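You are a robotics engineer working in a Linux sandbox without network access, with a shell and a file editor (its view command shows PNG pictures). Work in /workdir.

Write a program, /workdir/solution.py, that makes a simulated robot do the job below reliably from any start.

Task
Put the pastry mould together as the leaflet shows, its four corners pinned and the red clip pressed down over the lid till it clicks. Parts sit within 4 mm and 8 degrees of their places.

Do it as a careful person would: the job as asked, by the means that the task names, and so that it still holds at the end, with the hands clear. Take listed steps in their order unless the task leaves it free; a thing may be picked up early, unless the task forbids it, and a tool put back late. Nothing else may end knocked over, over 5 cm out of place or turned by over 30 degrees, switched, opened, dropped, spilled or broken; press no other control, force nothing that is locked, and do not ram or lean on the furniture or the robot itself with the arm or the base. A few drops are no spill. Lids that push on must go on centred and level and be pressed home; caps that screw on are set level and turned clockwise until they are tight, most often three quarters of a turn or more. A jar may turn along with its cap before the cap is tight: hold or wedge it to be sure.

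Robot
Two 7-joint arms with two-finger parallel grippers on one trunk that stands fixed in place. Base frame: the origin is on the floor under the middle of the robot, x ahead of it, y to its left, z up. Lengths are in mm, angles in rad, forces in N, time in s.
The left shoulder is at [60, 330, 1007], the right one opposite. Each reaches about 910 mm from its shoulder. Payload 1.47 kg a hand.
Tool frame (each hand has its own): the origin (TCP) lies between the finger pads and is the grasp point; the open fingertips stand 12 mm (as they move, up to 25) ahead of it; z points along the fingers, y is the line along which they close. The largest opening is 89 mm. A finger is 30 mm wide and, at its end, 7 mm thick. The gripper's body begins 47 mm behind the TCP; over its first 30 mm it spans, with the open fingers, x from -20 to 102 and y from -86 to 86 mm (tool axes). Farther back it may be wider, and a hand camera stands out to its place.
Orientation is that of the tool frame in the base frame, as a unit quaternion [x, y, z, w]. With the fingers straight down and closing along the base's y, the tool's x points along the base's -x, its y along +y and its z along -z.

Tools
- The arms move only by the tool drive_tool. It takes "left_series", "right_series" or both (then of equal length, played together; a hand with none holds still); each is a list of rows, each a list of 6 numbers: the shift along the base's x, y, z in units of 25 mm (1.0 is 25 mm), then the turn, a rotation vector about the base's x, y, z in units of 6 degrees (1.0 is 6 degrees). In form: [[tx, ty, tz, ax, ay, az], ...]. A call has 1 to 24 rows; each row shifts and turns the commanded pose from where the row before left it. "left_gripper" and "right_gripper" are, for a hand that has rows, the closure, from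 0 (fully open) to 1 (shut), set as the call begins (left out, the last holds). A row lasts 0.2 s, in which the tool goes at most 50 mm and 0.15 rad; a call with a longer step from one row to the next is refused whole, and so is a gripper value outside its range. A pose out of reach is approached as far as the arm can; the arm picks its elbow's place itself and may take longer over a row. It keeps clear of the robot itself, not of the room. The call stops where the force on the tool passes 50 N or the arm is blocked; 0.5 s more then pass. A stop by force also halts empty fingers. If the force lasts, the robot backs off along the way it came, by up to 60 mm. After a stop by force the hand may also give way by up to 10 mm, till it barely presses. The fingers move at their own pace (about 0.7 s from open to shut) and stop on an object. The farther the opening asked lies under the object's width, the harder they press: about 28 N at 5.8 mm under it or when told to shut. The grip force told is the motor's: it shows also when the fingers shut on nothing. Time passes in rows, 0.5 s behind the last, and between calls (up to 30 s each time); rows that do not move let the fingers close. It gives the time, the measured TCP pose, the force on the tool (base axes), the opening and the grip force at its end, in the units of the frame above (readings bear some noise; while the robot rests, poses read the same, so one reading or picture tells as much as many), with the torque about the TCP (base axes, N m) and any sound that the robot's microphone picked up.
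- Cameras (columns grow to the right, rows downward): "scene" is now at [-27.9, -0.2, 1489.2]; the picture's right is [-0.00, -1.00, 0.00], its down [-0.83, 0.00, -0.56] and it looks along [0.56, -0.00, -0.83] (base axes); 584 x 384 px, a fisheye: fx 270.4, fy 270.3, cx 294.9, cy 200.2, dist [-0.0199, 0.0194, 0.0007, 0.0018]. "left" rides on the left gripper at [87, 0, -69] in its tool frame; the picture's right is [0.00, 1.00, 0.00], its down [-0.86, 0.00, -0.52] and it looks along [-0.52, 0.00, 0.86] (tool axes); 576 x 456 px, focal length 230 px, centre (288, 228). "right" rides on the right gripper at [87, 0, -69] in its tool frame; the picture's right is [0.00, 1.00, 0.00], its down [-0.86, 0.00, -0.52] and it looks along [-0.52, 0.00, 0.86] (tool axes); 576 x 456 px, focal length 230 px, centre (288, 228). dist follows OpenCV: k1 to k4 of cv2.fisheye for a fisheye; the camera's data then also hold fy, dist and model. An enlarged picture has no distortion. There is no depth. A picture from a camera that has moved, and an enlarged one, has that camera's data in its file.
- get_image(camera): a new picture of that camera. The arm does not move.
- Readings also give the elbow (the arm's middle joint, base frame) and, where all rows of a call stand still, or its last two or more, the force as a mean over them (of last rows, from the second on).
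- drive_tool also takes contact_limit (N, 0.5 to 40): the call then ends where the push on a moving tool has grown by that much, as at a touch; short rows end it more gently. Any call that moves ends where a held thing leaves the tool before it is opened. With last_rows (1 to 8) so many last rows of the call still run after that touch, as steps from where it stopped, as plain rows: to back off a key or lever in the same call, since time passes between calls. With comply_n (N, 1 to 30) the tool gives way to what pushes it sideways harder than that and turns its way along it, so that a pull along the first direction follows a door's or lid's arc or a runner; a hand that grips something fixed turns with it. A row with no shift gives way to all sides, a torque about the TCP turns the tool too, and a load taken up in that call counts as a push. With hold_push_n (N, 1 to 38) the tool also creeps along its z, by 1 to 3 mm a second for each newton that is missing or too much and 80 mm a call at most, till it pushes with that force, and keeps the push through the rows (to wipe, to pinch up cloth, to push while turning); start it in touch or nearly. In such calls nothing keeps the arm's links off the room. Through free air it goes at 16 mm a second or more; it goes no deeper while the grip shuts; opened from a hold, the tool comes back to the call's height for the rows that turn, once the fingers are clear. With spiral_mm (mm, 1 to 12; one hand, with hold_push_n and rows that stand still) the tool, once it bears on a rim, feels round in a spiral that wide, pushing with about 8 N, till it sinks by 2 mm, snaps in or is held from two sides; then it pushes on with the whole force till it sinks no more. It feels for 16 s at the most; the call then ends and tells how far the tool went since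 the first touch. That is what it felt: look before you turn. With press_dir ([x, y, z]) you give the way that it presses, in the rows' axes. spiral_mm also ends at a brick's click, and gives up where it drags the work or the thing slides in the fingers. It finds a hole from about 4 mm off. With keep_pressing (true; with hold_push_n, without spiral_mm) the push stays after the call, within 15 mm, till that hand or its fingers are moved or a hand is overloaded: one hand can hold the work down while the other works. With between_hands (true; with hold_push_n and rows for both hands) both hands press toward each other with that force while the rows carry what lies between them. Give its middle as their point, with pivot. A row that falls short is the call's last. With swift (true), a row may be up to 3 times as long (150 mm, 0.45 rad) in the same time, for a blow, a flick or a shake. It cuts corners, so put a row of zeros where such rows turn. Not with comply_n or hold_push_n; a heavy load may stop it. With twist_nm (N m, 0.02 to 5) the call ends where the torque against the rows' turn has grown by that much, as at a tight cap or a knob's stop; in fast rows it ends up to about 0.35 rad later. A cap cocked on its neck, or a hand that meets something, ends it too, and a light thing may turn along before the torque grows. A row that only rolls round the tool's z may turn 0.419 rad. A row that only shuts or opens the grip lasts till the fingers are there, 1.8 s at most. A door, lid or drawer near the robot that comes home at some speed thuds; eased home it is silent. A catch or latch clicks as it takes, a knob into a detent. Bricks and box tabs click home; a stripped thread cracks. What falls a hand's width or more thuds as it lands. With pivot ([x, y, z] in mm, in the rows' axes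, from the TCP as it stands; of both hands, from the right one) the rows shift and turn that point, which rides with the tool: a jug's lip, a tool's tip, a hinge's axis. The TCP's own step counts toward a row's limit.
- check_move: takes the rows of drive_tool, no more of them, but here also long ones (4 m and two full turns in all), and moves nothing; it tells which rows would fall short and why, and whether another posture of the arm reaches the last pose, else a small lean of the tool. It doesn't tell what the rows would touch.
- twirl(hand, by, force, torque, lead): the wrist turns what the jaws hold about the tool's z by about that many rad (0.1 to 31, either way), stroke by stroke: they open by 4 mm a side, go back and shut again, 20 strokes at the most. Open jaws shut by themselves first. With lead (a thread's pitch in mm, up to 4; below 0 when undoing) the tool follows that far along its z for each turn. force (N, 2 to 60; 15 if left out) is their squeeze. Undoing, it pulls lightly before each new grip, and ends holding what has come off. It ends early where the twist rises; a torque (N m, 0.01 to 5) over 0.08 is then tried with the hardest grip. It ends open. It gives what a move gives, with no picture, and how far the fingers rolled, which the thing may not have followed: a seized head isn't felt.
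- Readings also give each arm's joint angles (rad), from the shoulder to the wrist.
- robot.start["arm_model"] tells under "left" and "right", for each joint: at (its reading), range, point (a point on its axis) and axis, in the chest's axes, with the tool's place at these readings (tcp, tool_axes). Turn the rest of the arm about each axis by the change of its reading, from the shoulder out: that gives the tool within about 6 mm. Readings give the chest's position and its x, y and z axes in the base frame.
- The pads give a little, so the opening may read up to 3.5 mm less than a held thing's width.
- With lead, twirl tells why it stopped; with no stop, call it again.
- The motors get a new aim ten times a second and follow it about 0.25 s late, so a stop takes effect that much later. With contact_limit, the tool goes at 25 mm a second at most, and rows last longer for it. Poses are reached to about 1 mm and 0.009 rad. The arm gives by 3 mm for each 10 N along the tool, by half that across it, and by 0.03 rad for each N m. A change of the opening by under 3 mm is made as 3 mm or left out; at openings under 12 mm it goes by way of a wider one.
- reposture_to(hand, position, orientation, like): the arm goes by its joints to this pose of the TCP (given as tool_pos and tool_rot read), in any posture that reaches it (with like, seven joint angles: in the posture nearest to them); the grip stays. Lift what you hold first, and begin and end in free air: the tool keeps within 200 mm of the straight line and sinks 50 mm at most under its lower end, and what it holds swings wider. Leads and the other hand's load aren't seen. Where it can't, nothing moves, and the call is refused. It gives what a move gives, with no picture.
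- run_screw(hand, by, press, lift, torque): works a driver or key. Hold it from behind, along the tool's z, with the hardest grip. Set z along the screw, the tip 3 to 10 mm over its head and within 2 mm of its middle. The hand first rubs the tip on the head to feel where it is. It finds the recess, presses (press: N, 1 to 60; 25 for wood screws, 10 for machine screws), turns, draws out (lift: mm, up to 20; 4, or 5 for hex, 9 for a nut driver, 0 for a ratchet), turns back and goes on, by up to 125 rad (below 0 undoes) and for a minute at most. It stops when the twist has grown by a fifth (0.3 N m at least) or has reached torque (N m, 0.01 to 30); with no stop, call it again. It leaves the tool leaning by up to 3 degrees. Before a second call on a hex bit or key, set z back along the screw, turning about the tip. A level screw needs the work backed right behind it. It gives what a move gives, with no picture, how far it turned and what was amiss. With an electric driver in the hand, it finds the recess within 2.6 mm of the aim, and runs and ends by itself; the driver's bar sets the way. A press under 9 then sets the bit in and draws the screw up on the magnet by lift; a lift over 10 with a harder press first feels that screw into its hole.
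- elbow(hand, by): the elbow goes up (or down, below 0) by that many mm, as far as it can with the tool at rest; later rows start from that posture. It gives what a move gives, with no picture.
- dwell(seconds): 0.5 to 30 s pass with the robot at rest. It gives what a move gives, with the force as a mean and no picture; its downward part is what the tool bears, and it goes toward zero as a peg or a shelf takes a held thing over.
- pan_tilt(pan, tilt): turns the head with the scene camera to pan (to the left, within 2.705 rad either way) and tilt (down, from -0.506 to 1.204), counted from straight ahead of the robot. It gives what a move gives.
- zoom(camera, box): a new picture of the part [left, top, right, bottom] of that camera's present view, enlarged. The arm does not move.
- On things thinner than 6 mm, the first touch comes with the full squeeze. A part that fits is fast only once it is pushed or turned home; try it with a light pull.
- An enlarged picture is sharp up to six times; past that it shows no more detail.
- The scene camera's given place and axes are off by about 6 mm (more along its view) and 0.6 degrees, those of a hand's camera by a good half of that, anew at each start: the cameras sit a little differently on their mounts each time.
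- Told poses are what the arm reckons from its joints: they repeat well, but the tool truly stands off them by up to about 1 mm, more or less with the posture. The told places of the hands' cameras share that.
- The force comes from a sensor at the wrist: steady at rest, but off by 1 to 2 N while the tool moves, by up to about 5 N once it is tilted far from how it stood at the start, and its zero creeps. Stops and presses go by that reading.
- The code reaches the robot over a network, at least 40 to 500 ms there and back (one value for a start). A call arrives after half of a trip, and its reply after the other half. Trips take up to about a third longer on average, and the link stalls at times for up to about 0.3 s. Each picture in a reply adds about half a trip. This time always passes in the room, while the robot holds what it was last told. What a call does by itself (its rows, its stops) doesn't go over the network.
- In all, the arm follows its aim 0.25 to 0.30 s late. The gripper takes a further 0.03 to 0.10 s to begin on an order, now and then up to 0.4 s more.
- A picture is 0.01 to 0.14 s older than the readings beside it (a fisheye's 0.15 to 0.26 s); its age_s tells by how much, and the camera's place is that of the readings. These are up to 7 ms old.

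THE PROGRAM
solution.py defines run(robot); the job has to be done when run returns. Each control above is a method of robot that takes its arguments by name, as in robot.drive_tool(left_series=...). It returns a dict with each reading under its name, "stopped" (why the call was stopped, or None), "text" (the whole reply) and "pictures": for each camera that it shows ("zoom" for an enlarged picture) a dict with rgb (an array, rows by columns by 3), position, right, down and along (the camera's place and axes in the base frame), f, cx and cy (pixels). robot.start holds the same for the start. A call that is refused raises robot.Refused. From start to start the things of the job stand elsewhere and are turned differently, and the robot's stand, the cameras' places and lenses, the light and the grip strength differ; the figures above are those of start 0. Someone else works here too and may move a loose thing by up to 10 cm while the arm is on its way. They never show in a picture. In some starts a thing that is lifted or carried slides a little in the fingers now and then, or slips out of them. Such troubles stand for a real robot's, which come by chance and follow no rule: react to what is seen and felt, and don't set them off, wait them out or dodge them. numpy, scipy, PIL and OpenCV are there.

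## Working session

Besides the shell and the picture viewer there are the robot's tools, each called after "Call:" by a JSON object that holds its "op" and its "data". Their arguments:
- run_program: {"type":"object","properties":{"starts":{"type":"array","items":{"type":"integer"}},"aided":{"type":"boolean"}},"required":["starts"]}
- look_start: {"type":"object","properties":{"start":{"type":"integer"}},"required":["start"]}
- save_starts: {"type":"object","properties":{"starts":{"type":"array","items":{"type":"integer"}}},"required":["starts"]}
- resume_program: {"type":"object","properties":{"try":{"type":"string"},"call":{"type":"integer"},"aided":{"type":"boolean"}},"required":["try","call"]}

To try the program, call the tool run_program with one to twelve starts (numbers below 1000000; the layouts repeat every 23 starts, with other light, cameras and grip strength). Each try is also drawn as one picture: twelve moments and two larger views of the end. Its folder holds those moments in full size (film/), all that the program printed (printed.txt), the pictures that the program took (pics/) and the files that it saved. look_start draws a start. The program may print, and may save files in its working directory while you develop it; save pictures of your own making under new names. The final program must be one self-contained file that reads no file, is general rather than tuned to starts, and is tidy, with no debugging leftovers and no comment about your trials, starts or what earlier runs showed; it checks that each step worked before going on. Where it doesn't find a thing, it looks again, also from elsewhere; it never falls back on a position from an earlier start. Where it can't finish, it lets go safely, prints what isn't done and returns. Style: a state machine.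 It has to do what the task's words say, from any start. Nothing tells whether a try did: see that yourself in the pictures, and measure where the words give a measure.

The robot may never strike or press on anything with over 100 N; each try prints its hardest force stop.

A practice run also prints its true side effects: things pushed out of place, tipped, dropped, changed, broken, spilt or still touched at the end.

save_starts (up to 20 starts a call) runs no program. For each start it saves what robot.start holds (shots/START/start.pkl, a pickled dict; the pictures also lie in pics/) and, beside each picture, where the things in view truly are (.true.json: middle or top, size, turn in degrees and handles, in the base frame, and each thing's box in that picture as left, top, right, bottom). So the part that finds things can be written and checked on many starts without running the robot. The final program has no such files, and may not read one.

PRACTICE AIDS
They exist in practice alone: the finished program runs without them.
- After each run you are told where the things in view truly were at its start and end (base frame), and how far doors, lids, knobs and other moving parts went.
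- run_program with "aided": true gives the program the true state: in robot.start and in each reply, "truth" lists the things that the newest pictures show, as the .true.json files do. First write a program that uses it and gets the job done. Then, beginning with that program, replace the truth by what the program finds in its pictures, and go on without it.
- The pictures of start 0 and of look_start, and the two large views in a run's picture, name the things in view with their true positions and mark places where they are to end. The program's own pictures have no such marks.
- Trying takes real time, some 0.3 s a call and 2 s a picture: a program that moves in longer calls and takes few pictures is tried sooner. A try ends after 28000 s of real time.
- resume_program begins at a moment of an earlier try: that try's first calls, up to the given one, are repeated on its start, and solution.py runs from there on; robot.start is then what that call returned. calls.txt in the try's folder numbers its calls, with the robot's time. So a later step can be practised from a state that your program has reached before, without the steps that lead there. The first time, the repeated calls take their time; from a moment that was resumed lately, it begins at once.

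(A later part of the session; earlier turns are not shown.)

```bash
cd /workdir && wc -l dev/src/*.py && cat dev/src/00_base.py dev/src/10_kin.py
```

```text
   82 dev/src/00_base.py
   67 dev/src/10_kin.py
  302 dev/src/20_shapes.py
  225 dev/src/30_fit.py
  207 dev/src/40_search.py
  257 dev/src/50_robot.py
  229 dev/src/60_plan.py
  591 dev/src/70_job.py
 1960 total
"""Put the pastry mould together as its leaflet shows.

Lengths are in mm, angles in rad unless a name says degrees, and poses are 4x4 matrices
in the robot's base frame.
"""
import functools
import itertools
import math

import cv2
import numpy as np
from scipy import ndimage
from scipy.spatial.transform import Rotation

# ---------------------------------------------------------------- poses

X, Y, Z = np.eye(3)
DEG = math.pi / 180


def pose(p=(0, 0, 0), rot=None):
    T = np.eye(4)
    T[:3, 3] = p
    if rot is not None:
        T[:3, :3] = rot
    return T


def spin(vector):
    return Rotation.from_rotvec(vector).as_matrix()


def turn(axis, degrees):
    return pose(rot=spin(np.asarray(axis, float) * degrees * DEG))


def rotvec(rot):
    return Rotation.from_matrix(rot).as_rotvec()


def inv(T):
    return pose(-T[:3, :3].T @ T[:3, 3], T[:3, :3].T)


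def apply(T, points):
    return np.asarray(points, float) @ T[:3, :3].T + T[:3, 3]


def shifted(T, by):
    return pose(by) @ T


def unit(v):
    return v / (np.linalg.norm(v, axis=-1, keepdims=True) + 1e-12)


def yaw_of(T):
    return math.atan2(T[1, 0], T[0, 0]) / DEG


def tilt_of(T):
    return math.acos(np.clip(T[2, 2], -1, 1)) / DEG


def frame(p, y, z):
    """The pose at p with the given z axis, its y axis as near to y as can be."""
    z = unit(np.asarray(z, float))
    x = unit(np.cross(y, z))
    return pose(p, np.column_stack([x, np.cross(z, x), z]))


def apart(A, B):
    """Distance in mm and angle in degrees between two poses."""
    return (float(np.linalg.norm(A[:3, 3] - B[:3, 3])),
            float(np.linalg.norm(rotvec(A[:3, :3].T @ B[:3, :3]))) / DEG)


def downward(p, yaw, lean=0.0):
    """A tool pose with the fingers down and the camera looking toward yaw (degrees)."""
    return pose(p) @ turn(Z, yaw) @ turn(Y, 180 - lean)


# ---------------------------------------------------------------- arm kinematics

class Chain:
    """One arm's kinematics, for many postures at once."""

    def __init__(self, model, chest):
        self.rest = np.array(model["at"])
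        self.low, self.high = np.array(model["range"]).T
        self.points = apply(chest, model["point"])
        self.axes = unit(np.array(model["axis"]) @ chest[:3, :3].T)
        tool = Rotation.from_matrix(np.array(model["tool_axes"]).T).as_matrix()
        self.tool = chest @ pose(model["tcp"], tool)
        self.shoulder = self.points[0]
        self.cross = [np.cross(np.eye(3), axis) for axis in self.axes]

    def forward(self, q):
        """Tool poses, and each joint's place and axis."""
        rot, shift = np.tile(np.eye(3), (len(q), 1, 1)), np.zeros((len(q), 3))
        points, axes = [], []
        for j, K in enumerate(self.cross):
            points.append(rot @ self.points[j] + shift)
            axes.append(rot @ self.axes[j])
            a = (q[:, j] - self.rest[j])[:, None, None]
            rot = rot @ (np.eye(3) + np.sin(a) * K + (1 - np.cos(a)) * (K @ K))
            shift = points[-1] - rot @ self.points[j]
        T = np.tile(np.eye(4), (len(q), 1, 1))
        T[:, :3, :3], T[:, :3, 3] = rot, shift
        return T @ self.tool, np.stack(points, 1), np.stack(axes, 1)

    def solve(self, goals, q, steps, ease=0.0):
        """Least-motion steps toward the goals; ease draws the elbow up on the way."""
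        q = np.array(q, float)
        for step in range(steps + 1):
            T, points, axes = self.forward(q)
            error = np.hstack([(goals[:, :3, 3] - T[:, :3, 3]) / 300,
                               rotvec(goals[:, :3, :3] @ T[:, :3, :3].transpose(0, 2, 1))])
            if step == steps:
                return q, np.linalg.norm(error, axis=1) * 300
            J = np.concatenate([np.cross(axes, T[:, None, :3, 3] - points) / 300, axes], 2)
            Jt = J.transpose(0, 2, 1)
            wish = np.zeros_like(q)
            if step < steps - 5:
                wish[:, 2] = -ease * q[:, 2]
            rest = error[..., None] - Jt @ wish[..., None]
            dq = wish + (J @ np.linalg.solve(Jt @ J + 4e-4 * np.eye(6), rest))[..., 0]
            q += dq / np.maximum(1, np.abs(dq).max(1, keepdims=True) / 0.35)
            q[:, :6] = np.clip(q[:, :6], self.low[:6], self.high[:6])

    def postures(self, goals):
        """Elbow-up joint angles for the goals, and how much room each leaves (rad; < 0: none)."""
        goals = np.asarray(goals)
        way = goals[:, :3, 3] - 200 * goals[:, :3, 2] - self.shoulder
        q = np.tile([0, 0.2, 0, 1.6, 0, 1.4, 0], (len(goals), 1))
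        q[:, 0] = np.arctan2(way[:, 1], way[:, 0]) * np.sign(self.axes[0, 2])
        T, _, axes = self.forward(q)
        off = Rotation.from_matrix(goals[:, :3, :3] @ T[:, :3, :3].transpose(0, 2, 1)).as_quat()
        q[:, 6] = 2 * np.arctan2((off[:, :3] * axes[:, 6]).sum(1), off[:, 3])
        q, miss = self.solve(goals, q, 30, ease=0.6)
        q[:, 6] = (q[:, 6] + math.pi) % (2 * math.pi) - math.pi
        return q, np.where(miss < 0.7, self.room(q), -1.0)

    def room(self, q):
        """The least distance (rad) to a joint's stop or to the stretched arm."""
        stops = np.minimum(q - self.low, self.high - q).min(1)
        return np.minimum(stops, q[:, 3] - 0.45)
```

```bash
cd /workdir && cat dev/src/20_shapes.py
```

```text
# ---------------------------------------------------------------- shapes

COLOURS = ("wood", "green", "red", "gold", "black", "steel", "white")


class Solid:
    """A box, or a cone about its z axis. trust says how well its edges show in pictures."""

    def __init__(self, T, half, colour, trust, radii=None, bores=()):
        self.T, self.half = T, np.array(half, float)
        self.colour, self.trust, self.radii, self.bores = colour, trust, radii, bores
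        self.inner = COLOURS.index(colour) if colour in ("green", "red", "black") and trust == 1 else -1

    def edges(self, step):
        """Rows of point, tangent and the normals of the two faces that meet there."""
        rows = []
        if self.radii is None:
            for a, s, t in itertools.product(range(3), (-1, 1), (-1, 1)):
                along, one, two = np.eye(3)[a], s * np.eye(3)[a - 1], t * np.eye(3)[a - 2]
                for u in spread(self.half[a], step * max(1, self.half[a] / 25) ** 0.6):
                    rows.append([u * along + (one + two) * self.half, along, one, two])
        else:
            rims = [(-1, self.radii[0], 1), (1, self.radii[1], 1)]
            for end, radius, outer in rims + [(end, radius, 0) for end, radius in self.bores]:
                for a in np.linspace(0, 2 * math.pi, max(12, int(7 * radius / step)), False):
                    out = np.array([math.cos(a), math.sin(a), 0])
                    rows.append([out * radius + end * self.half * Z, np.cross(Z, out), end * Z,
                                 out if outer else end * Z])
        rows = np.array(rows) @ self.T[:3, :3].T
        rows[:, 0] += self.T[:3, 3]
        return rows

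    def flanks(self, eye, step):
        """Rows of point, tangent and outward way on a cone's two outlines, as seen from the eye."""
        eye = apply(inv(self.T), eye)
        slope = (self.radii[1] - self.radii[0]) / (2 * self.half[2])
        ratio = (np.mean(self.radii) + slope * eye[2]) / (math.hypot(eye[0], eye[1]) + 1e-9)
        if abs(ratio) >= 1:
            return np.zeros((0, 3, 3))
        z = spread(self.half[2], step)[:, None]
        rows = []
        for side in (-1, 1):
            a = math.atan2(eye[1], eye[0]) + side * math.acos(ratio)
            out = np.array([math.cos(a), math.sin(a), 0])
            points = out * (np.mean(self.radii) + slope * z) + z * Z
            rows.append(np.stack(np.broadcast_arrays(points, unit(Z + slope * out), out), 1))
        rows = np.concatenate(rows) @ self.T[:3, :3].T
        rows[:, 0] += self.T[:3, 3]
        return rows

    def faces(self, step):
        """Rows of point and normal, well inside the faces."""
        rows = []
        if self.radii is None:
            for a, s in itertools.product(range(3), (-1, 1)):
                out, one, two = s * np.eye(3)[a], np.eye(3)[a - 1], np.eye(3)[a - 2]
                wide = step * max(1, min(self.half[a - 1], self.half[a - 2]) / 8) ** 0.7
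                rows += [[out * self.half + u * one + v * two, out]
                         for u in spread(self.half[a - 1], wide) for v in spread(self.half[a - 2], wide)]
        else:
            for a in np.linspace(0, 2 * math.pi, max(8, int(6.3 * self.radii[0] / step)), False):
                out = np.array([math.cos(a), math.sin(a), 0])
                rows += [[out * np.mean(self.radii) + z * Z, out] for z in spread(self.half[2], step)]
                rows += [[out * (r - 1.3) + end * self.half * Z, end * Z]
                         for end, r in zip((-1, 1), self.radii)]
        rows = np.array(rows) @ self.T[:3, :3].T
        rows[:, 0] += self.T[:3, 3]
        return rows

    def skin(self, step):
        """Points all over the surface."""
        lines = [np.linspace(-h, h, int(2 * h / step) + 2) for h in self.half]
        if self.radii is None:
            grid = np.stack(np.meshgrid(*lines), -1).reshape(-1, 3)
            return apply(self.T, grid[(np.abs(grid) > self.half - 1e-6).any(1)])
        a = np.linspace(0, 2 * math.pi, max(8, int(6.3 * max(self.radii) / step)), False)
        radii = np.linspace(*self.radii, len(lines[2]))
        return apply(self.T, [[r * math.cos(b), r * math.sin(b), z]
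                              for z, r in zip(lines[2], radii) for b in a])


def spread(half, step):
    n = max(1, round(2 * half / step))
    return (np.arange(n) + 0.5) / n * 2 * half - half


def box(x, y, z, colour=None, trust=1.0, T=np.eye(4)):
    spans = np.array([(-s, s) if np.isscalar(s) else s for s in (x, y, z)], float)
    return Solid(T @ pose(spans.mean(1)), np.abs(spans[:, 1] - spans[:, 0]) / 2, colour, trust)


def cone(x, y, z, radii, colour=None, trust=1.0, bores=()):
    return Solid(pose((x, y, np.mean(z))), (min(radii), min(radii), (z[1] - z[0]) / 2),
                 colour, trust, radii, bores)


class Bulk:
    """Solids in one frame, for tests of sight and of clearance."""

    def __init__(self, placed, count=None):
        frames = [inv(T @ solid.T) for shape, T in placed for solid in shape.solids[:count]]
        solids = [solid for shape, _ in placed for solid in shape.solids[:count]]
        self.into = np.array(frames).reshape(-1, 4, 4)
        self.half = np.array([solid.half for solid in solids]).reshape(-1, 1, 3)
        self.round = np.array([solid.radii is not None for solid in solids], bool)[:, None]

    def local(self, points):
        return points @ self.into[:, :3, :3].transpose(0, 2, 1) + self.into[:, None, :3, 3]

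    def hides(self, points, eye, margin=-0.2):
        p = self.local(points)
        way = self.local(eye[None]) - p + 1e-9
        half = self.half + margin
        one, two = (-half - p) / way, (half - p) / way
        enter, leave = np.minimum(one, two).max(2), np.maximum(one, two).min(2)
        a, b = (way[..., :2] ** 2).sum(2), (way[..., :2] * p[..., :2]).sum(2)
        root = np.sqrt(np.maximum(b * b - a * ((p[..., :2] ** 2).sum(2) - half[..., 0] ** 2), 0))
        enter = np.where(self.round, np.maximum(enter, (-b - root) / a), enter)
        leave = np.where(self.round, np.minimum(leave, (-b + root) / a), leave)
        return ((leave < 1) & (leave > np.maximum(enter, 0))).any(0)

    def distance(self, points):
        """Each point's distance from the nearest solid, below zero inside one."""
        p = self.local(points)
        out = np.abs(p) - self.half
        radial = np.hypot(p[..., 0], p[..., 1]) - self.half[..., 0]
        out[..., 0] = np.where(self.round, radial, out[..., 0])
        out[..., 1] = np.where(self.round, -1e3, out[..., 1])
        return (np.linalg.norm(np.maximum(out, 0), axis=2) + np.minimum(out.max(2), 0)).min(0, initial=1e3)


class Edges:
    """Points on edges. inner names the colour that has to end at the edge, where that is sure."""

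    def __init__(self, rows, weight, inner):
        self.rows, self.weight, self.inner = rows, weight, inner
        self.points, self.tangents, self.outward = rows[:, 0], rows[:, 1], rows[:, 2]

    def only(self, keep):
        return Edges(self.rows[keep], self.weight[keep], self.inner[keep])


class Shape:
    """A rigid part. symmetry is the turn about z (degrees) that leaves it the same; 0: any."""

    def __init__(self, name, solids, symmetry=360, step=2.5, marks=()):
        self.name, self.solids, self.symmetry, self.step = name, solids, symmetry, step
        self.bulk = Bulk([(self, np.eye(4))])
        self.drawn = [solid for solid in solids + list(marks) if solid.trust > 0]
        rows = [solid.edges(step) for solid in self.drawn]
        self.rims = np.concatenate(rows)
        self.trust = np.repeat([solid.trust for solid in self.drawn], [len(r) for r in rows])
        self.inner = np.repeat([solid.inner for solid in self.drawn], [len(r) for r in rows])
        self.skin = np.concatenate([solid.skin(2 * step) for solid in solids])
        painted = [solid for solid in solids if solid.colour]
        rows = [solid.faces(2 * step) for solid in painted]
        self.faces = np.concatenate(rows)
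        self.paint = np.repeat([COLOURS.index(solid.colour) for solid in painted],
                               [len(r) for r in rows])
        low, high = self.skin.min(0), self.skin.max(0)
        self.centre, self.half = (low + high) / 2, (high - low) / 2
        self.radius = np.linalg.norm(self.half)

    def outline(self, eye):
        """The edges that show from the eye."""
        facing = np.einsum("nij,nj->ni", self.rims[:, 2:], unit(eye - self.rims[:, 0])) > 0.03
        faces = facing.sum(1)
        parts = [(np.stack([self.rims[:, 0], self.rims[:, 1], self.rims[:, 2:].sum(1)], 1),
                  self.trust * np.array([0, 1, 0.5])[faces], np.where(faces == 1, self.inner, -1))]
        for solid in self.drawn:
            if solid.radii is not None and solid.half[2] > 2:
                rows = solid.flanks(eye, self.step)
                parts.append((rows, np.full(len(rows), solid.trust), np.full(len(rows), solid.inner)))
        edges = Edges(*(np.concatenate(column) for column in zip(*parts)))
        edges = edges.only(edges.weight > 0)
        return edges.only(~self.bulk.hides(edges.points, eye))

    def patches(self, eye, up):
        """Points and colours of the faces that show from the eye; steel mirrors unless it faces up."""
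        points, normals = self.faces[:, 0], self.faces[:, 1]
        keep = (normals * unit(eye - points)).sum(1) > 0.4
        keep &= (self.paint != COLOURS.index("steel")) | (normals @ up > 0.7)
        keep[keep] = ~self.bulk.hides(points[keep], eye)
        return points[keep], self.paint[keep]


def wall_shape(name, half, foot, knuckle):
    """x runs along the wall and y toward its ribbed side, which faces out of the mould."""
    solids = [box(half, 1.5, (2.5, 70), "steel"), box(foot, 7, (0, 3), "steel", 0.7)]
    for side in (-1, 1):
        centre = (side * (half + 8.5), 6.5)
        solids.append(cone(*centre, knuckle, (5.75, 5.75), "steel", bores=((1, 3.3), (-1, 3.3))))
        web = pose((*centre, 0)) @ turn(Z, 90 - side * 63)
        solids.append(box((-14, -4), 1.5, (knuckle[0] + 1, knuckle[1] - 1), None, 0, web))
    return Shape(name, solids)


def mirrored(x, y, z, colour, trust):
    return [box(np.multiply(x, s), np.multiply(y, t), z, colour, trust)
            for s in (-1, 1) for t in (-1, 1)]


WORKTOP, FLOOR, WALL_HEIGHT, BOARD_HEIGHT = 740.0, 7, 70, 12
LONG = wall_shape("long wall", 88, 80, (14.5, 31.5))
SHORT = wall_shape("short wall", 33, 24, (48.7, 66))
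SOLE = Shape("sole", [box(118, 64, (0, 6.1), "black"), box(81.5, 26.5, (6.1, 11.4), "black", 0.3)]
             + [box((s * 98.5, s * 101.5), 24, (6.1, 10.4), None, 0.15) for s in (-1, 1)]
             + mirrored((20, 80), (43.5, 46.5), (6.1, 10.4), None, 0.15)
             + mirrored((9.2, 13.2), (47, 56.5), (6.1, 12), None, 0.15), 180, 3)
LID = Shape("lid", [box(89, 37, (6.3, 9), "steel"), box(86.3, 30.7, (0, 6.3), None, 0.3),
                    box(31.7, 5.4, (9, 23), "black")], 180,
            marks=[cone(s * 60, 0, (8.9, 9), (8.2, 8.2), trust=0.7) for s in (-1, 1)])
CLIP = Shape("clip", [box(8, 52.5, (87.5, 90.5), "red"), box(7, 13.8, (90.5, 106.5), "black")]
             + [box(8, (s * 49.5, s * 52.5), (0, 87.5), "red") for s in (-1, 1)], 180)
PIN = Shape("pin", [cone(0, 0, (56, 80), (6, 6), "gold"), cone(0, 0, (3, 56), (2, 2)),
                    cone(0, 0, (0, 3), (1, 2), trust=0.3)], 0, 1.5)
CHIMNEY = Shape("chimney", [cone(0, 0, (14, 36), (12, 13.5), "white", bores=((1, 10.4),)),
                            cone(0, 0, (2.5, 14), (7.3, 7.3), "white", 0.7),
                            cone(0, 0, (0, 2.5), (5.5, 7.3), None, 0.5, ((-1, 4),))], 0, 1.5)
WALL_BOARD = Shape("wall board", [box(130, 135, (0, 11), "green")], 180, 4)
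LID_BOARD = Shape("lid board", [box(130, 135, (0, 11), "green")]
                  + [cone(x, 5, (12, 44), (9, 9), trust=0.5) for x in (-98, -53, -8, 37)]
                  + [cone(x, -70, (12, 19), (12, 12), None, 0.5, ((1, 8.3),)) for x in (-95, -31)]
                  + [box(3, 7, (12, 25), None, 0.3, pose((85 + x, -55 + y, 0)))
                     for x in (-12, 12) for y in (-51, 51)], step=4)
LEAFLET = Shape("leaflet", [box(210, 2, (0, 282), None, 0, turn(X, -20)),
                            box(210, 2, (0, 60), "white", 0, turn(X, -20))],
                step=5, marks=[box(210, (-3, -2.4), (0, 1))])

FULL_GAP = 88.8


def tip_ahead(gap):
    """How far the fingertips stand ahead of the TCP at this opening."""
    return float(np.interp(gap, (0, 10, 27, 40, 53, 62, 71, 80, 89),
                           (24.5, 25.1, 25.3, 24.5, 22.8, 21, 18.8, 15.9, 12.3)))


class Outfit:
    """A piece of the robot: solids, and points on them with the margin that each should keep."""

    def __init__(self, groups):
        self.solids = [solid for solids, _, _ in groups for solid in solids]
        skins = [np.concatenate([solid.skin(step) for solid in solids]) for solids, step, _ in groups]
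        self.skin = np.concatenate(skins)
        self.margin = np.repeat([margin for _, _, margin in groups], [len(skin) for skin in skins])
        self.bulk = Bulk([(self, np.eye(4))])
        self.centre = (self.skin.min(0) + self.skin.max(0)) / 2
        self.half = self.skin.max(0) - self.centre


@functools.lru_cache(None)
def hand_shape(gap):
    """The gripper in its tool frame, at an opening of whole millimetres."""
    tip, side = tip_ahead(gap), gap / 2
    pads, links = [], []
    for s in (-1, 1):
        pads.append(box(15, (s * side, s * (side + 6.5)), (tip - 37, tip)))
        links += [box(9, (s * (side + 3), s * (side + 14)), (tip - 48, tip - 10)),
                  box(15, (s * min(side + 3, 25), s * (side + 22)), (-60, tip - 37)),
                  box(9, (s * (side + 3), s * (56 + gap / 3)), (-80, tip - 54))]
    body = [box(24, 52, (-80, -47)), box(40, 56, (-150, -80)), box((70, 104), 15, (-88, -54)),
            box((30, 90), 7, (-130, -75)), box((-58, -30), 18, (-120, -74)),
            cone(0, 0, (-290, -150), (52, 52))]
    return Outfit([(pads, 4.5, 0.0), (links, 7, 1.0), (body, 13, 6.0)])


FOREARM = Outfit([([cone(0, 0, (-50, 400), (62, 62))], 40, 0.0)])
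UPPER_ARM = Outfit([([cone(0, 0, (-50, 350), (62, 62))], 40, 0.0)])
UNSEEN = Outfit([([box((250, 1100), 800, (0, 135)), box((790, 1100), 800, (0, 270))], 400, 0.0)])


class Thing:
    """A shape at a pose."""

    def __init__(self, shape, T):
        self.shape, self.T = shape, T

    @property
    def centre(self):
        return apply(self.T, self.shape.centre)

    @property
    def skin(self):
        return apply(self.T, self.shape.skin)


def bulk_of(things, count=None):
    return Bulk([(thing.shape, thing.T) for thing in things], count)


def distances(points, things, far=40.0):
    """Each point's distance from the nearest of the things, up to far."""
    result = np.full(len(points), far)
    for thing in things:
        local = apply(inv(thing.T), points)
        near = (np.abs(local - thing.shape.centre) < thing.shape.half + far).all(1)
        if near.any():
            result[near] = np.minimum(result[near], thing.shape.bulk.distance(local[near]))
    return result
```

```bash
cd /workdir && cat dev/src/50_robot.py dev/src/60_plan.py
```

```text
# ---------------------------------------------------------------- the robot

class Trouble(Exception):
    """Things are not as they were thought to be."""


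def between(A, B, count):
    """Poses along the straight way from A to B, B included."""
    twist = rotvec(B[:3, :3] @ A[:3, :3].T)
    return [pose(A[:3, 3] + u * (B[:3, 3] - A[:3, 3]), spin(u * twist) @ A[:3, :3])
            for u in np.arange(1, count + 1) / count]


def backed(T, by):
    """The tool pose, drawn back along its fingers."""
    return T @ pose((0, 0, -by))


class Rig:
    """The robot, and what it knows of the things on the worktop."""

    def __init__(self, robot):
        self.robot, self.readings = robot, dict(robot.start)
        self.left, self.right = self.arms = Arm(self, "left", 1), Arm(self, "right", -1)
        self.head, self.lens = Mount(6, 0.6), robot.start["pictures"]["scene"]
        self.table, self.things = WORKTOP, [Thing(UNSEEN, pose((0, 0, WORKTOP)))]

    def call(self, control, **arguments):
        try:
            reply = getattr(self.robot, control)(**arguments)
        except self.robot.Refused as refusal:
            raise Trouble(f"{control} was refused: {refusal}") from refusal
        self.readings.update(reply)
        for arm in self.arms:
            if arm.held:
                arm.held.T = arm.T @ arm.hold
        return reply

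    def other(self, arm):
        return self.right if arm is self.left else self.left

    def face_worktop(self):
        self.call("pan_tilt", pan=0, tilt=0.9)
        self.lens = self.call("get_image", camera="scene")["pictures"]["scene"]

    def zoom(self, camera, mount, middle, half, size):
        half = np.minimum(half, np.array(size) / 2)
        middle = np.clip(middle, half, size - half)
        box_ = [float(v) for v in (*(middle - half), *(middle + half))]
        picture = self.call("zoom", camera=camera, box=box_)["pictures"]["zoom"]
        return View(picture, mount, [piece for arm in self.arms for piece in arm.body()])

    def glance(self, point, half=150):
        """An enlarged picture from the head, of what lies within half of the point."""
        lens = self.lens
        q = apply(inv(pose_of(lens)), point)
        angle = math.atan2(math.hypot(q[0], q[1]), q[2])
        bent = angle * np.polyval([*lens["dist"][::-1], 1], angle ** 2)
        middle = np.array([lens["cx"], lens["cy"]]) + lens["f"] * bent * unit(q[:2])
        size = lens["rgb"].shape[1::-1]
        half = max(lens["f"] * half / np.linalg.norm(q), size[0] / 12)
        return self.zoom("scene", self.head, middle, np.array([half, half]), size)

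    def leeway(self, tool, gap, things):
        """How much room the hand would have to spare among the things and over the worktop."""
        hand = hand_shape(round(gap))
        points = apply(tool, hand.skin)
        return (np.minimum(distances(points, things), points[:, 2] - self.table) - hand.margin).min()


class Arm:
    """One arm with its hand and camera. hold is the pose of the held thing in the tool frame."""

    def __init__(self, rig, side, sign):
        self.rig, self.side, self.sign = rig, side, sign
        start = rig.robot.start
        chest = pose(start["chest position"], np.array(start["chest axes"]).T)
        self.chain = Chain(start["arm_model"][side], chest)
        self.lens, self.mount = start["pictures"][side], Mount(3.5, 0.35)
        self.camera = inv(self.T) @ pose_of(self.lens)
        self.aim = self.T
        self.held = self.hold = self.width = None
        self.home = downward((250, sign * 640, 1050), 180 + sign * 20)

    def read(self, name):
        return self.rig.readings[f"{self.side}_{name}"]

    @property
    def T(self):
        return pose(self.read("tool_pos"), Rotation.from_quat(self.read("tool_rot")).as_matrix())

    @property
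    def q(self):
        return np.array(self.read("joint angles"))

    @property
    def gap(self):
        return self.read("finger_gap")

    def limbs(self, q):
        joints = self.chain.forward(q[None])[1][0]
        return [Thing(shape, frame(joints[a], (0.3, 1, 0.2), joints[b] - joints[a]))
                for shape, a, b in ((FOREARM, 3, 5), (UPPER_ARM, 1, 3))]

    def body(self):
        return [Thing(hand_shape(round(self.gap)), self.T)] + self.limbs(self.q)

    def look(self, point, half):
        """An enlarged picture from the hand, of what lies within half of the point."""
        lens, q = self.lens, apply(inv(self.T @ self.camera), point)
        size, scale = np.array(lens["rgb"].shape[1::-1]), lens["f"] / max(q[2], 20)
        middle = np.array([lens["cx"], lens["cy"]]) + scale * q[:2]
        return self.rig.zoom(self.side, self.mount, middle,
                             size * np.clip(scale * half / size[1], 1 / 12, 1 / 2), size)

    def move(self, control, goal, **arguments):
        """Make one moving call. True if a touch ended it."""
        stopped = self.rig.call(control, **arguments)["stopped"]
        off, turned = apart(goal, self.T)
        self.aim = goal if off < 1.3 and turned < 0.6 and not stopped else self.T
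        if self.held and self.gap < self.width - max(1.3, 0.2 * self.width):
            name, self.held = self.held.shape.name, None
            raise Trouble(f"the {name} slipped out of the {self.side} hand")
        if stopped and "as much as was asked" not in stopped:
            raise Trouble(f"the {self.side} arm was stopped: {stopped}")
        if off > 8 and not stopped:
            raise Trouble(f"the {self.side} arm fell short by {off:.0f} mm")
        return bool(stopped)

    def drive(self, goal, step=40.0, limit=None):
        """Go straight to the goal, or till the push has grown by limit. True after such a touch."""
        off, turned = apart(goal, self.aim)
        count = max(1, math.ceil(max(off / step, turned / 7)))
        way = between(self.aim, goal, count)
        options = {"contact_limit": limit} if limit else {}
        for first in range(0, count, 24):
            rows, end = len(way[first:first + 24]), way[first:first + 24][-1]
            row = np.concatenate([(end[:3, 3] - self.aim[:3, 3]) / 25,
                                  rotvec(end[:3, :3] @ self.aim[:3, :3].T) / (6 * DEG)]) / rows
            if self.move("drive_tool", end, **{f"{self.side}_series": [row.tolist()] * rows}, **options):
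                return True
        return False

    def feel(self, goal, slow=8.0, limit=5.0):
        """Go to the goal, the last stretch slowly. True if a touch came first."""
        way = goal[:3, 3] - self.aim[:3, 3]
        if np.linalg.norm(way) > slow + 3 and self.drive(shifted(goal, -slow * unit(way)), 5, limit):
            return True
        return self.drive(goal, 1.5, limit)

    def open(self, gap):
        self.held = None
        if abs(gap - self.gap) > 1.5:
            closure = float(np.clip(1 - gap / FULL_GAP, 0, 1))
            self.move("drive_tool", self.aim, **{f"{self.side}_series": [[0] * 6] * 2,
                                                 f"{self.side}_gripper": closure})

    def seize(self, thing, width):
        """Shut on the thing; a wrong opening means that it is not what was caught."""
        self.open(0)
        if not max(1.3, width - 4.5) < self.gap < width + 2.5:
            raise Trouble(f"the {self.side} hand closed to {self.gap} mm on the {thing.shape.name}")
        self.held, self.hold, self.width = thing, inv(self.T) @ thing.T, self.gap

    def obstacles(self):
        return [thing for thing in self.rig.things if thing is not self.held] + self.rig.other(self).body()

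    def extent(self):
        """Points on the hand and its load, in the tool frame, and their margins."""
        hand = hand_shape(round(self.gap))
        load = apply(self.hold, self.held.shape.skin[::3]) if self.held else np.zeros((0, 3))
        return np.concatenate([hand.skin, load]), np.concatenate([hand.margin, np.zeros(len(load))])

    def leeway(self, tools, floor=0):
        """The least room to spare, for the hand and its load, at each of the tool poses."""
        things, (skin, margin) = self.obstacles(), self.extent()
        ways = (apply(tool, skin) for tool in tools)
        return np.array([(np.minimum(distances(points, things), points[:, 2] - self.rig.table - floor)
                          - margin).min() for points in ways])

    def straight_is_clear(self, A, B):
        """Whether the straight way is in reach and nowhere much tighter than at its ends."""
        off, turned = apart(A, B)
        way = [A] + between(A, B, math.ceil(max(off / 20, turned / 8, 1)))
        q, room = self.chain.postures(way)
        if room[1:].min() < 0 or np.abs(np.diff(q, axis=0)).max() > 0.6:
            return False
        spare = self.leeway(way)
        return spare.min() >= min(spare[0], spare[-1], 12) - 1

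    def overhead(self, tool, height):
        """A pose over this one, drawn in if need be, with hand and load that high over the worktop."""
        rise = max(0, self.rig.table + height - apply(tool, self.extent()[0])[:, 2].min())
        inward = unit((self.chain.shoulder - tool[:3, 3]) * (1, 1, 0))
        options = [shifted(tool, rise * (Z + k * inward)) for k in (0, 0.25, 0.5, 0.8, -0.3)]
        q, room = self.chain.postures(options)
        return next(((T, posture) for T, posture, r in zip(options, q, room) if r > 0.01), (None, None))

    def swing(self, goal, q):
        self.move("reposture_to", goal, hand=self.side, position=goal[:3, 3].tolist(), like=q.tolist(),
                  orientation=Rotation.from_matrix(goal[:3, :3]).as_quat().tolist())

    def swing_is_clear(self, start, end):
        count = math.ceil(np.abs(end - start).max() / 0.1) + 2
        spare = self.leeway(self.chain.forward(np.linspace(start, end, count))[0], 70)
        return spare.min() >= max(8, min(spare[0], spare[-1], 28) - 3)

    def travel(self, goal):
        """Go to the goal: straight if that is near and clear, else over the top of everything."""
        off, turned = apart(self.aim, goal)
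        if off < 130 and turned < 30 and self.straight_is_clear(self.aim, goal):
            self.drive(goal)
            return
        middle = downward((380, self.sign * 300, self.rig.table + 340), 180)
        for detour, height in itertools.product(([], [middle]), (105, 150, 190, 240, 300)):
            (up, first), (over, last) = self.overhead(self.aim, height), self.overhead(goal, height)
            if up is None or over is None:
                continue
            postures = [first, *(self.chain.postures([T])[0][0] for T in detour), last]
            if (all(self.swing_is_clear(a, b) for a, b in zip(postures, postures[1:]))
                    and self.straight_is_clear(self.aim, up) and self.straight_is_clear(over, goal)):
                if apart(up, self.aim)[0] > 1:
                    self.drive(up)
                for T, q in zip([*detour, over], postures[1:]):
                    self.swing(T, q)
                if apart(over, goal)[0] > 0.01:
                    self.drive(goal)
                return
        raise Trouble(f"the {self.side} arm finds no clear way")

    def park(self):
        if apart(self.T, self.home)[0] > 30:
            self.travel(self.home)

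    def viewpoint(self, point, distance, yaw, slant):
        """A tool pose from which the camera sees the point, toward yaw and slant degrees off plumb."""
        inward = unit((self.chain.shoulder - point) * (1, 1, 0))
        options = []
        for pull, swerve in itertools.product((0, 0.2, 0.4, 0.6), (0, 25, -25, 50, -50)):
            heading = turn(Z, yaw + swerve)
            way = unit(apply(heading, (math.sin(slant * DEG), 0, -math.cos(slant * DEG))) - pull * inward)
            tool = frame((0, 0, 0), heading[:3, 1], way) @ turn(Y, 13)
            options.append(shifted(tool, point - distance * way - apply(tool, self.camera[:3, 3])))
        room = self.chain.postures(options)[1]
        return next((T for T, r in zip(options, room) if r > 0.08 and self.leeway([T])[0] > 20), None)

    def inspect(self, point, half, yaws, distance=260, slant=20):
        """Pictures of the point from each of these sides that the arm can get to."""
        views = []
        for yaw in yaws:
            tool = self.viewpoint(np.array(point, float), distance, yaw, slant)
            if tool is not None:
                self.travel(tool)
                views.append(self.look(point, half))
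        return views


# ---------------------------------------------------------------- grips and plans

HOVER, LIFT, RELEASE = 70, 45, 11


class Grip:
    """A way to hold a part.

    T is the tool's pose in the part's frame once it holds. pick is the pose in which it shuts:
    with a skew, the part turns into line as the fingers close. With feel, the fingertips find
    their depth by touch.
    """

    def __init__(self, tip, closing, approach, width, cost, skew=0, feel=False, spare=(22, 12, 7)):
        at_tip = frame(tip, closing, approach)
        self.T = backed(at_tip, tip_ahead(width))
        pivot = 0 if feel else 10
        self.pick = backed(backed(at_tip, pivot) @ turn(X, skew), tip_ahead(width) - pivot)
        self.width, self.skew, self.feel = width, skew, feel
        self.cost = cost + (abs(skew) / 10) ** 1.3 * 1.5
        self.gaps = [min(width + more, FULL_GAP) for more in spare]


def pinches(corner, closing, down, width, tilts=(0,), skews=(0,), cost=0.0, **options):
    """Grips along down, tilted about the closing line so that no fingertip passes the corner."""
    closing, down = np.array(closing, float), np.array(down, float)
    return [Grip(np.array(corner) - down * 15 * abs(math.sin(tilt * DEG)), sign * closing,
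                 spin(closing * tilt * DEG) @ down, width, cost + abs(tilt) / 15, skew, **options)
            for tilt in tilts for skew in skews for sign in (-1, 1)]


def round_grips(width, rows):
    """Grips on a round part: tilt from its axis, then height and depth of a pad's leading corner."""
    grips = []
    for tilt, height, depth in rows:
        approach = spin(-Y * tilt * DEG) @ -Z
        tip = np.array([depth, 0, height]) - 15 * unit(np.cross(approach, Y)) * np.sign(90 - tilt)
        grips += [Grip(tip, sign * Y, approach, width, tilt / 12, spare=(20, 12, 7)) for sign in (-1, 1)]
    return grips


def wall_grips(offsets):
    grips = []
    for x in offsets:
        grips += pinches((x, 0, 45), Y, -Z, 3, (0, 15, -15, 30, -30), (0, 10, -10, 20, -20), abs(x) / 30)
        for side in (-1, 1):
            grips += pinches((x, side * 2.2, 1.5), Z, -side * Y, 3, skews=(0, 10, -10, 18, -18, 26, -26),
                             cost=4 + abs(x) / 20, feel=True, spare=(12,))
    return grips


GRIPS = {
    SOLE: [grip for x in (0, 15, -15) for grip in
           pinches((x, 0, 7.5), Y, -Z, 53, (0, 7, -7), cost=abs(x) / 8, feel=True, spare=(13,))],
    LONG: wall_grips((0, 25, -25, 50, -50)),
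    SHORT: wall_grips((0, 8, -8)) + [
        grip for side in (-1, 1) for depth in (3.5, 2) for grip in
        pinches((0, -side * depth, 22), X, -side * Y, 66, (0, 15, -15, 30, -30), cost=5 - depth / 2,
                spare=(16, 10))],
    PIN: round_grips(12, [(0, 62, 15), (15, 67, 12), (45, 74, 4.8)]),
    LID: pinches((0, 0, 11), Y, -Z, 10.8, (0, 12, -12, 24, -24))
    + pinches((0, 0, 10.5), X, -Z, 63.4, (0, 12, -12, 22, -22), cost=1, spare=(16, 10))
    + pinches((0, 0, 10), Y, Z, 74, cost=4, spare=(14,)),
    CLIP: pinches((0, 0, 92), Y, -Z, 27.6, (0, 12, -12))
    + pinches((0, 0, 92), X, -Z, 14, (0, 12, -12), cost=2)
    + [grip for side in (-1, 1) for end in (-1, 1) for grip in
       pinches((side * 4, end * 51, 35), Y, side * X, 3, (0, 20, -20), cost=4)],
    CHIMNEY: round_grips(26.5, [(0, 18, 15), (18, 26, 12), (42, 35.5, 10.5), (50, 38, 10.5),
                                (135, 14, 10.5)]),
}


def symmetries(shape):
    return [turn(Z, a) for a in range(0, 360, shape.symmetry or 20)]


def strain(arm, tools):
    """What each row of tool poses costs the arm; infinite where it cannot pass through them."""
    tools = np.array(tools)
    q, room = arm.chain.postures(tools.reshape(-1, 4, 4))
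    q, room = q.reshape(*tools.shape[:2], 7), room.reshape(tools.shape[:2]).min(1)
    smooth = np.abs(q - q[:, :1]).max((1, 2)) < 1.0
    return np.where((room > 0.025) & smooth, 8 * np.maximum(0, 0.3 - room), np.inf)


def lean_of(tool):
    return 180 - tilt_of(tool)


class Pick:
    """How an arm is to take a part that lies as T says."""

    def __init__(self, arm, grip, symmetry, cost):
        self.arm, self.grip, self.symmetry, self.cost = arm, grip, symmetry, cost
        self.gap = grip.gaps[0]

    def tool(self, part):
        return part.T @ self.symmetry @ self.grip.pick


class Planner:
    """Finds grips, places and meetings that are in reach and clear of everything."""

    def __init__(self, rig):
        self.rig = rig

    def fits(self, tool, gap, part, things, spare, depths=(0, 12, 30, HOVER)):
        """Whether the open hand can come in along its fingers to this pose at the part."""
        firm = [thing for thing in things if thing.shape in BASES or thing is part]
        loose = [thing for thing in things if thing not in firm]
        hand = hand_shape(round(gap))
        for depth in depths:
            points = apply(backed(tool, depth), hand.skin)
            if ((distances(points, loose) - hand.margin).min() < spare
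                    or self.rig.leeway(backed(tool, depth), gap, firm) < 0):
                return False
        return True

    def opening(self, pick, part, spare):
        """The widest of the grip's openings with which the part can be taken, or None."""
        grip, tool, things = pick.grip, pick.tool(part), self.rig.things
        others = [thing for thing in things if thing is not part]
        if self.rig.leeway(tool, grip.width, others) < 0:
            return None
        if grip.skew:
            points = apply(tool @ inv(grip.T), part.shape.skin)
            bases = [thing for thing in others if thing.shape in BASES]
            if min(distances(points, bases).min(), points[:, 2].min() - self.rig.table) < -3:
                return None
        if grip.feel:
            tool = backed(tool, 3.5)
        return next((gap for gap in grip.gaps if self.fits(tool, gap, part, things, spare)), None)

    def picks(self, part):
        """The ways in which an arm can reach the part, the cheapest first."""
        picks = [Pick(arm, grip, symmetry, grip.cost) for arm in self.rig.arms
                 for grip in GRIPS[part.shape] for symmetry in symmetries(part.shape)
                 if np.linalg.norm(part.centre - arm.chain.shoulder) < 920]
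        picks = [pick for pick in picks if lean_of(pick.tool(part)) < 53]
        for arm in self.rig.arms:
            own = [pick for pick in picks if pick.arm is arm]
            tools = [pick.tool(part) for pick in own]
            rows = [(T, backed(T, HOVER), shifted(T, LIFT * Z)) for T in tools]
            for pick, tool, cost in zip(own, tools, strain(arm, rows) if own else ()):
                pick.cost += cost + lean_of(tool) / 30 + 0.4 * abs(tool[0, 0])
        return sorted((pick for pick in picks if pick.cost < np.inf), key=lambda pick: pick.cost)

    def place(self, arm, part, hold, width, goals, rise=60):
        """The cheapest (cost, pose) among the goals at which the arm can set the part down, or None."""
        poses = [goal @ symmetry for goal in goals for symmetry in symmetries(part.shape)]
        rank = np.repeat(np.arange(len(goals)), len(poses) // len(goals)) * 0.3
        tools = [T @ inv(hold) for T in poses]
        keep = [k for k, tool in enumerate(tools) if lean_of(tool) < 53]
        if not keep:
            return None
        costs = strain(arm, [(tools[k], shifted(tools[k], rise * Z), backed(tools[k], HOVER)) for k in keep])
        costs += [rank[k] + lean_of(tools[k]) / 15 + abs(tools[k][0, 0]) + max(0, -tools[k][0, 0])
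                  for k in keep]
        others = [thing for thing in self.rig.things if thing is not part]
        for spare in (3, 0.5):
            for index in np.argsort(costs)[:np.isfinite(costs).sum()][:40]:
                tool = tools[keep[index]]
                if (self.rig.leeway(tool, width, others) > -0.5
                        and self.fits(tool, min(width + RELEASE, FULL_GAP), None, others, spare, (0, 15))):
                    return costs[index], poses[keep[index]]
        return None

    def meeting(self, giver, part, hold, width, goals):
        """Where the part can pass to the other hand for its goal: (giver's tool pose, taker's grip)."""
        taker, options = self.rig.other(giver), []
        giving = [Thing(hand_shape(round(width + RELEASE)), inv(hold))]
        leaving = [Thing(giving[0].shape, backed(inv(hold), 25))]
        for grip in sorted(GRIPS[part.shape], key=lambda grip: grip.cost):
            if grip.skew or grip.feel or len(options) >= 4:
                continue
            hand = hand_shape(round(grip.gaps[0]))
            apart_by = min(distances(apply(backed(grip.T, depth), hand.skin), giving + leaving).min()
                           for depth in (0, 25, 50))
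            if apart_by > 9 and self.place(taker, part, inv(grip.T), grip.width, goals):
                options.append((grip, grip.cost + 3 * max(0, 1 - apart_by / 35)))
        trials = []
        for (grip, cost), yaw, tip, y in itertools.product(options, range(0, 360, 30), (0, 20, -20),
                                                           (0, 90, -90)):
            one, two = inv(hold)[:3, 2], grip.T[:3, 2]
            down = unit(one + two + 0.1 * np.cross(one, grip.T[:3, 1]))
            T = downward((430, y, self.rig.table + 250), yaw) @ turn(X, tip) @ inv(
                frame(part.shape.centre, one - two, down))
            if giver.sign * (T[:3, :3] @ (two - one))[1] > 0.3 * np.linalg.norm(two - one):
                trials.append((T @ inv(hold), T @ grip.T, grip, cost + abs(tip) / 20 + abs(y) / 200))
        if not trials:
            return None
        costs = (strain(giver, [(T, backed(T, HOVER)) for T, _, _, _ in trials])
                 + strain(taker, [(T, backed(T, HOVER)) for _, T, _, _ in trials])
                 + [cost for _, _, _, cost in trials])
        others = [thing for thing in self.rig.things if thing is not part]
        for index in np.argsort(costs)[:np.isfinite(costs).sum()]:
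            give, take, grip, _ = trials[index]
            limbs = [arm.limbs(arm.chain.postures([T])[0][0]) for arm, T in ((giver, give), (taker, take))]
            points = np.concatenate([limb.skin for limb in limbs[0]])
            if (distances(points, limbs[1], 80).min() > 60
                    and min(self.rig.leeway(T, FULL_GAP, others) for T in (give, take)) > 25):
                return give, grip
        return None

    def pick(self, part, onward):
        """The cheapest way to take the part after which onward(pick) gives a cost, or None."""
        picks, known, best = self.picks(part), {}, None
        for spare, penalty in ((4, 0), (1.2, 3)):
            for pick in picks:
                if best and pick.cost + penalty >= best[0] - 0.5:
                    break
                key = (pick.arm.side, pick.grip.T.tobytes())
                if known.get(key, 0) is None:
                    continue
                gap = self.opening(pick, part, spare)
                if gap is None:
                    continue
                if key not in known:
                    known[key] = onward(pick)
                if known[key] is not None:
                    cost = pick.cost + penalty + known[key] + (pick.grip.gaps[0] - gap) / 8
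                    if not best or cost < best[0]:
                        best = cost, pick, gap
        if not best:
            return None
        best[1].gap = best[2]
        return best[1]
```

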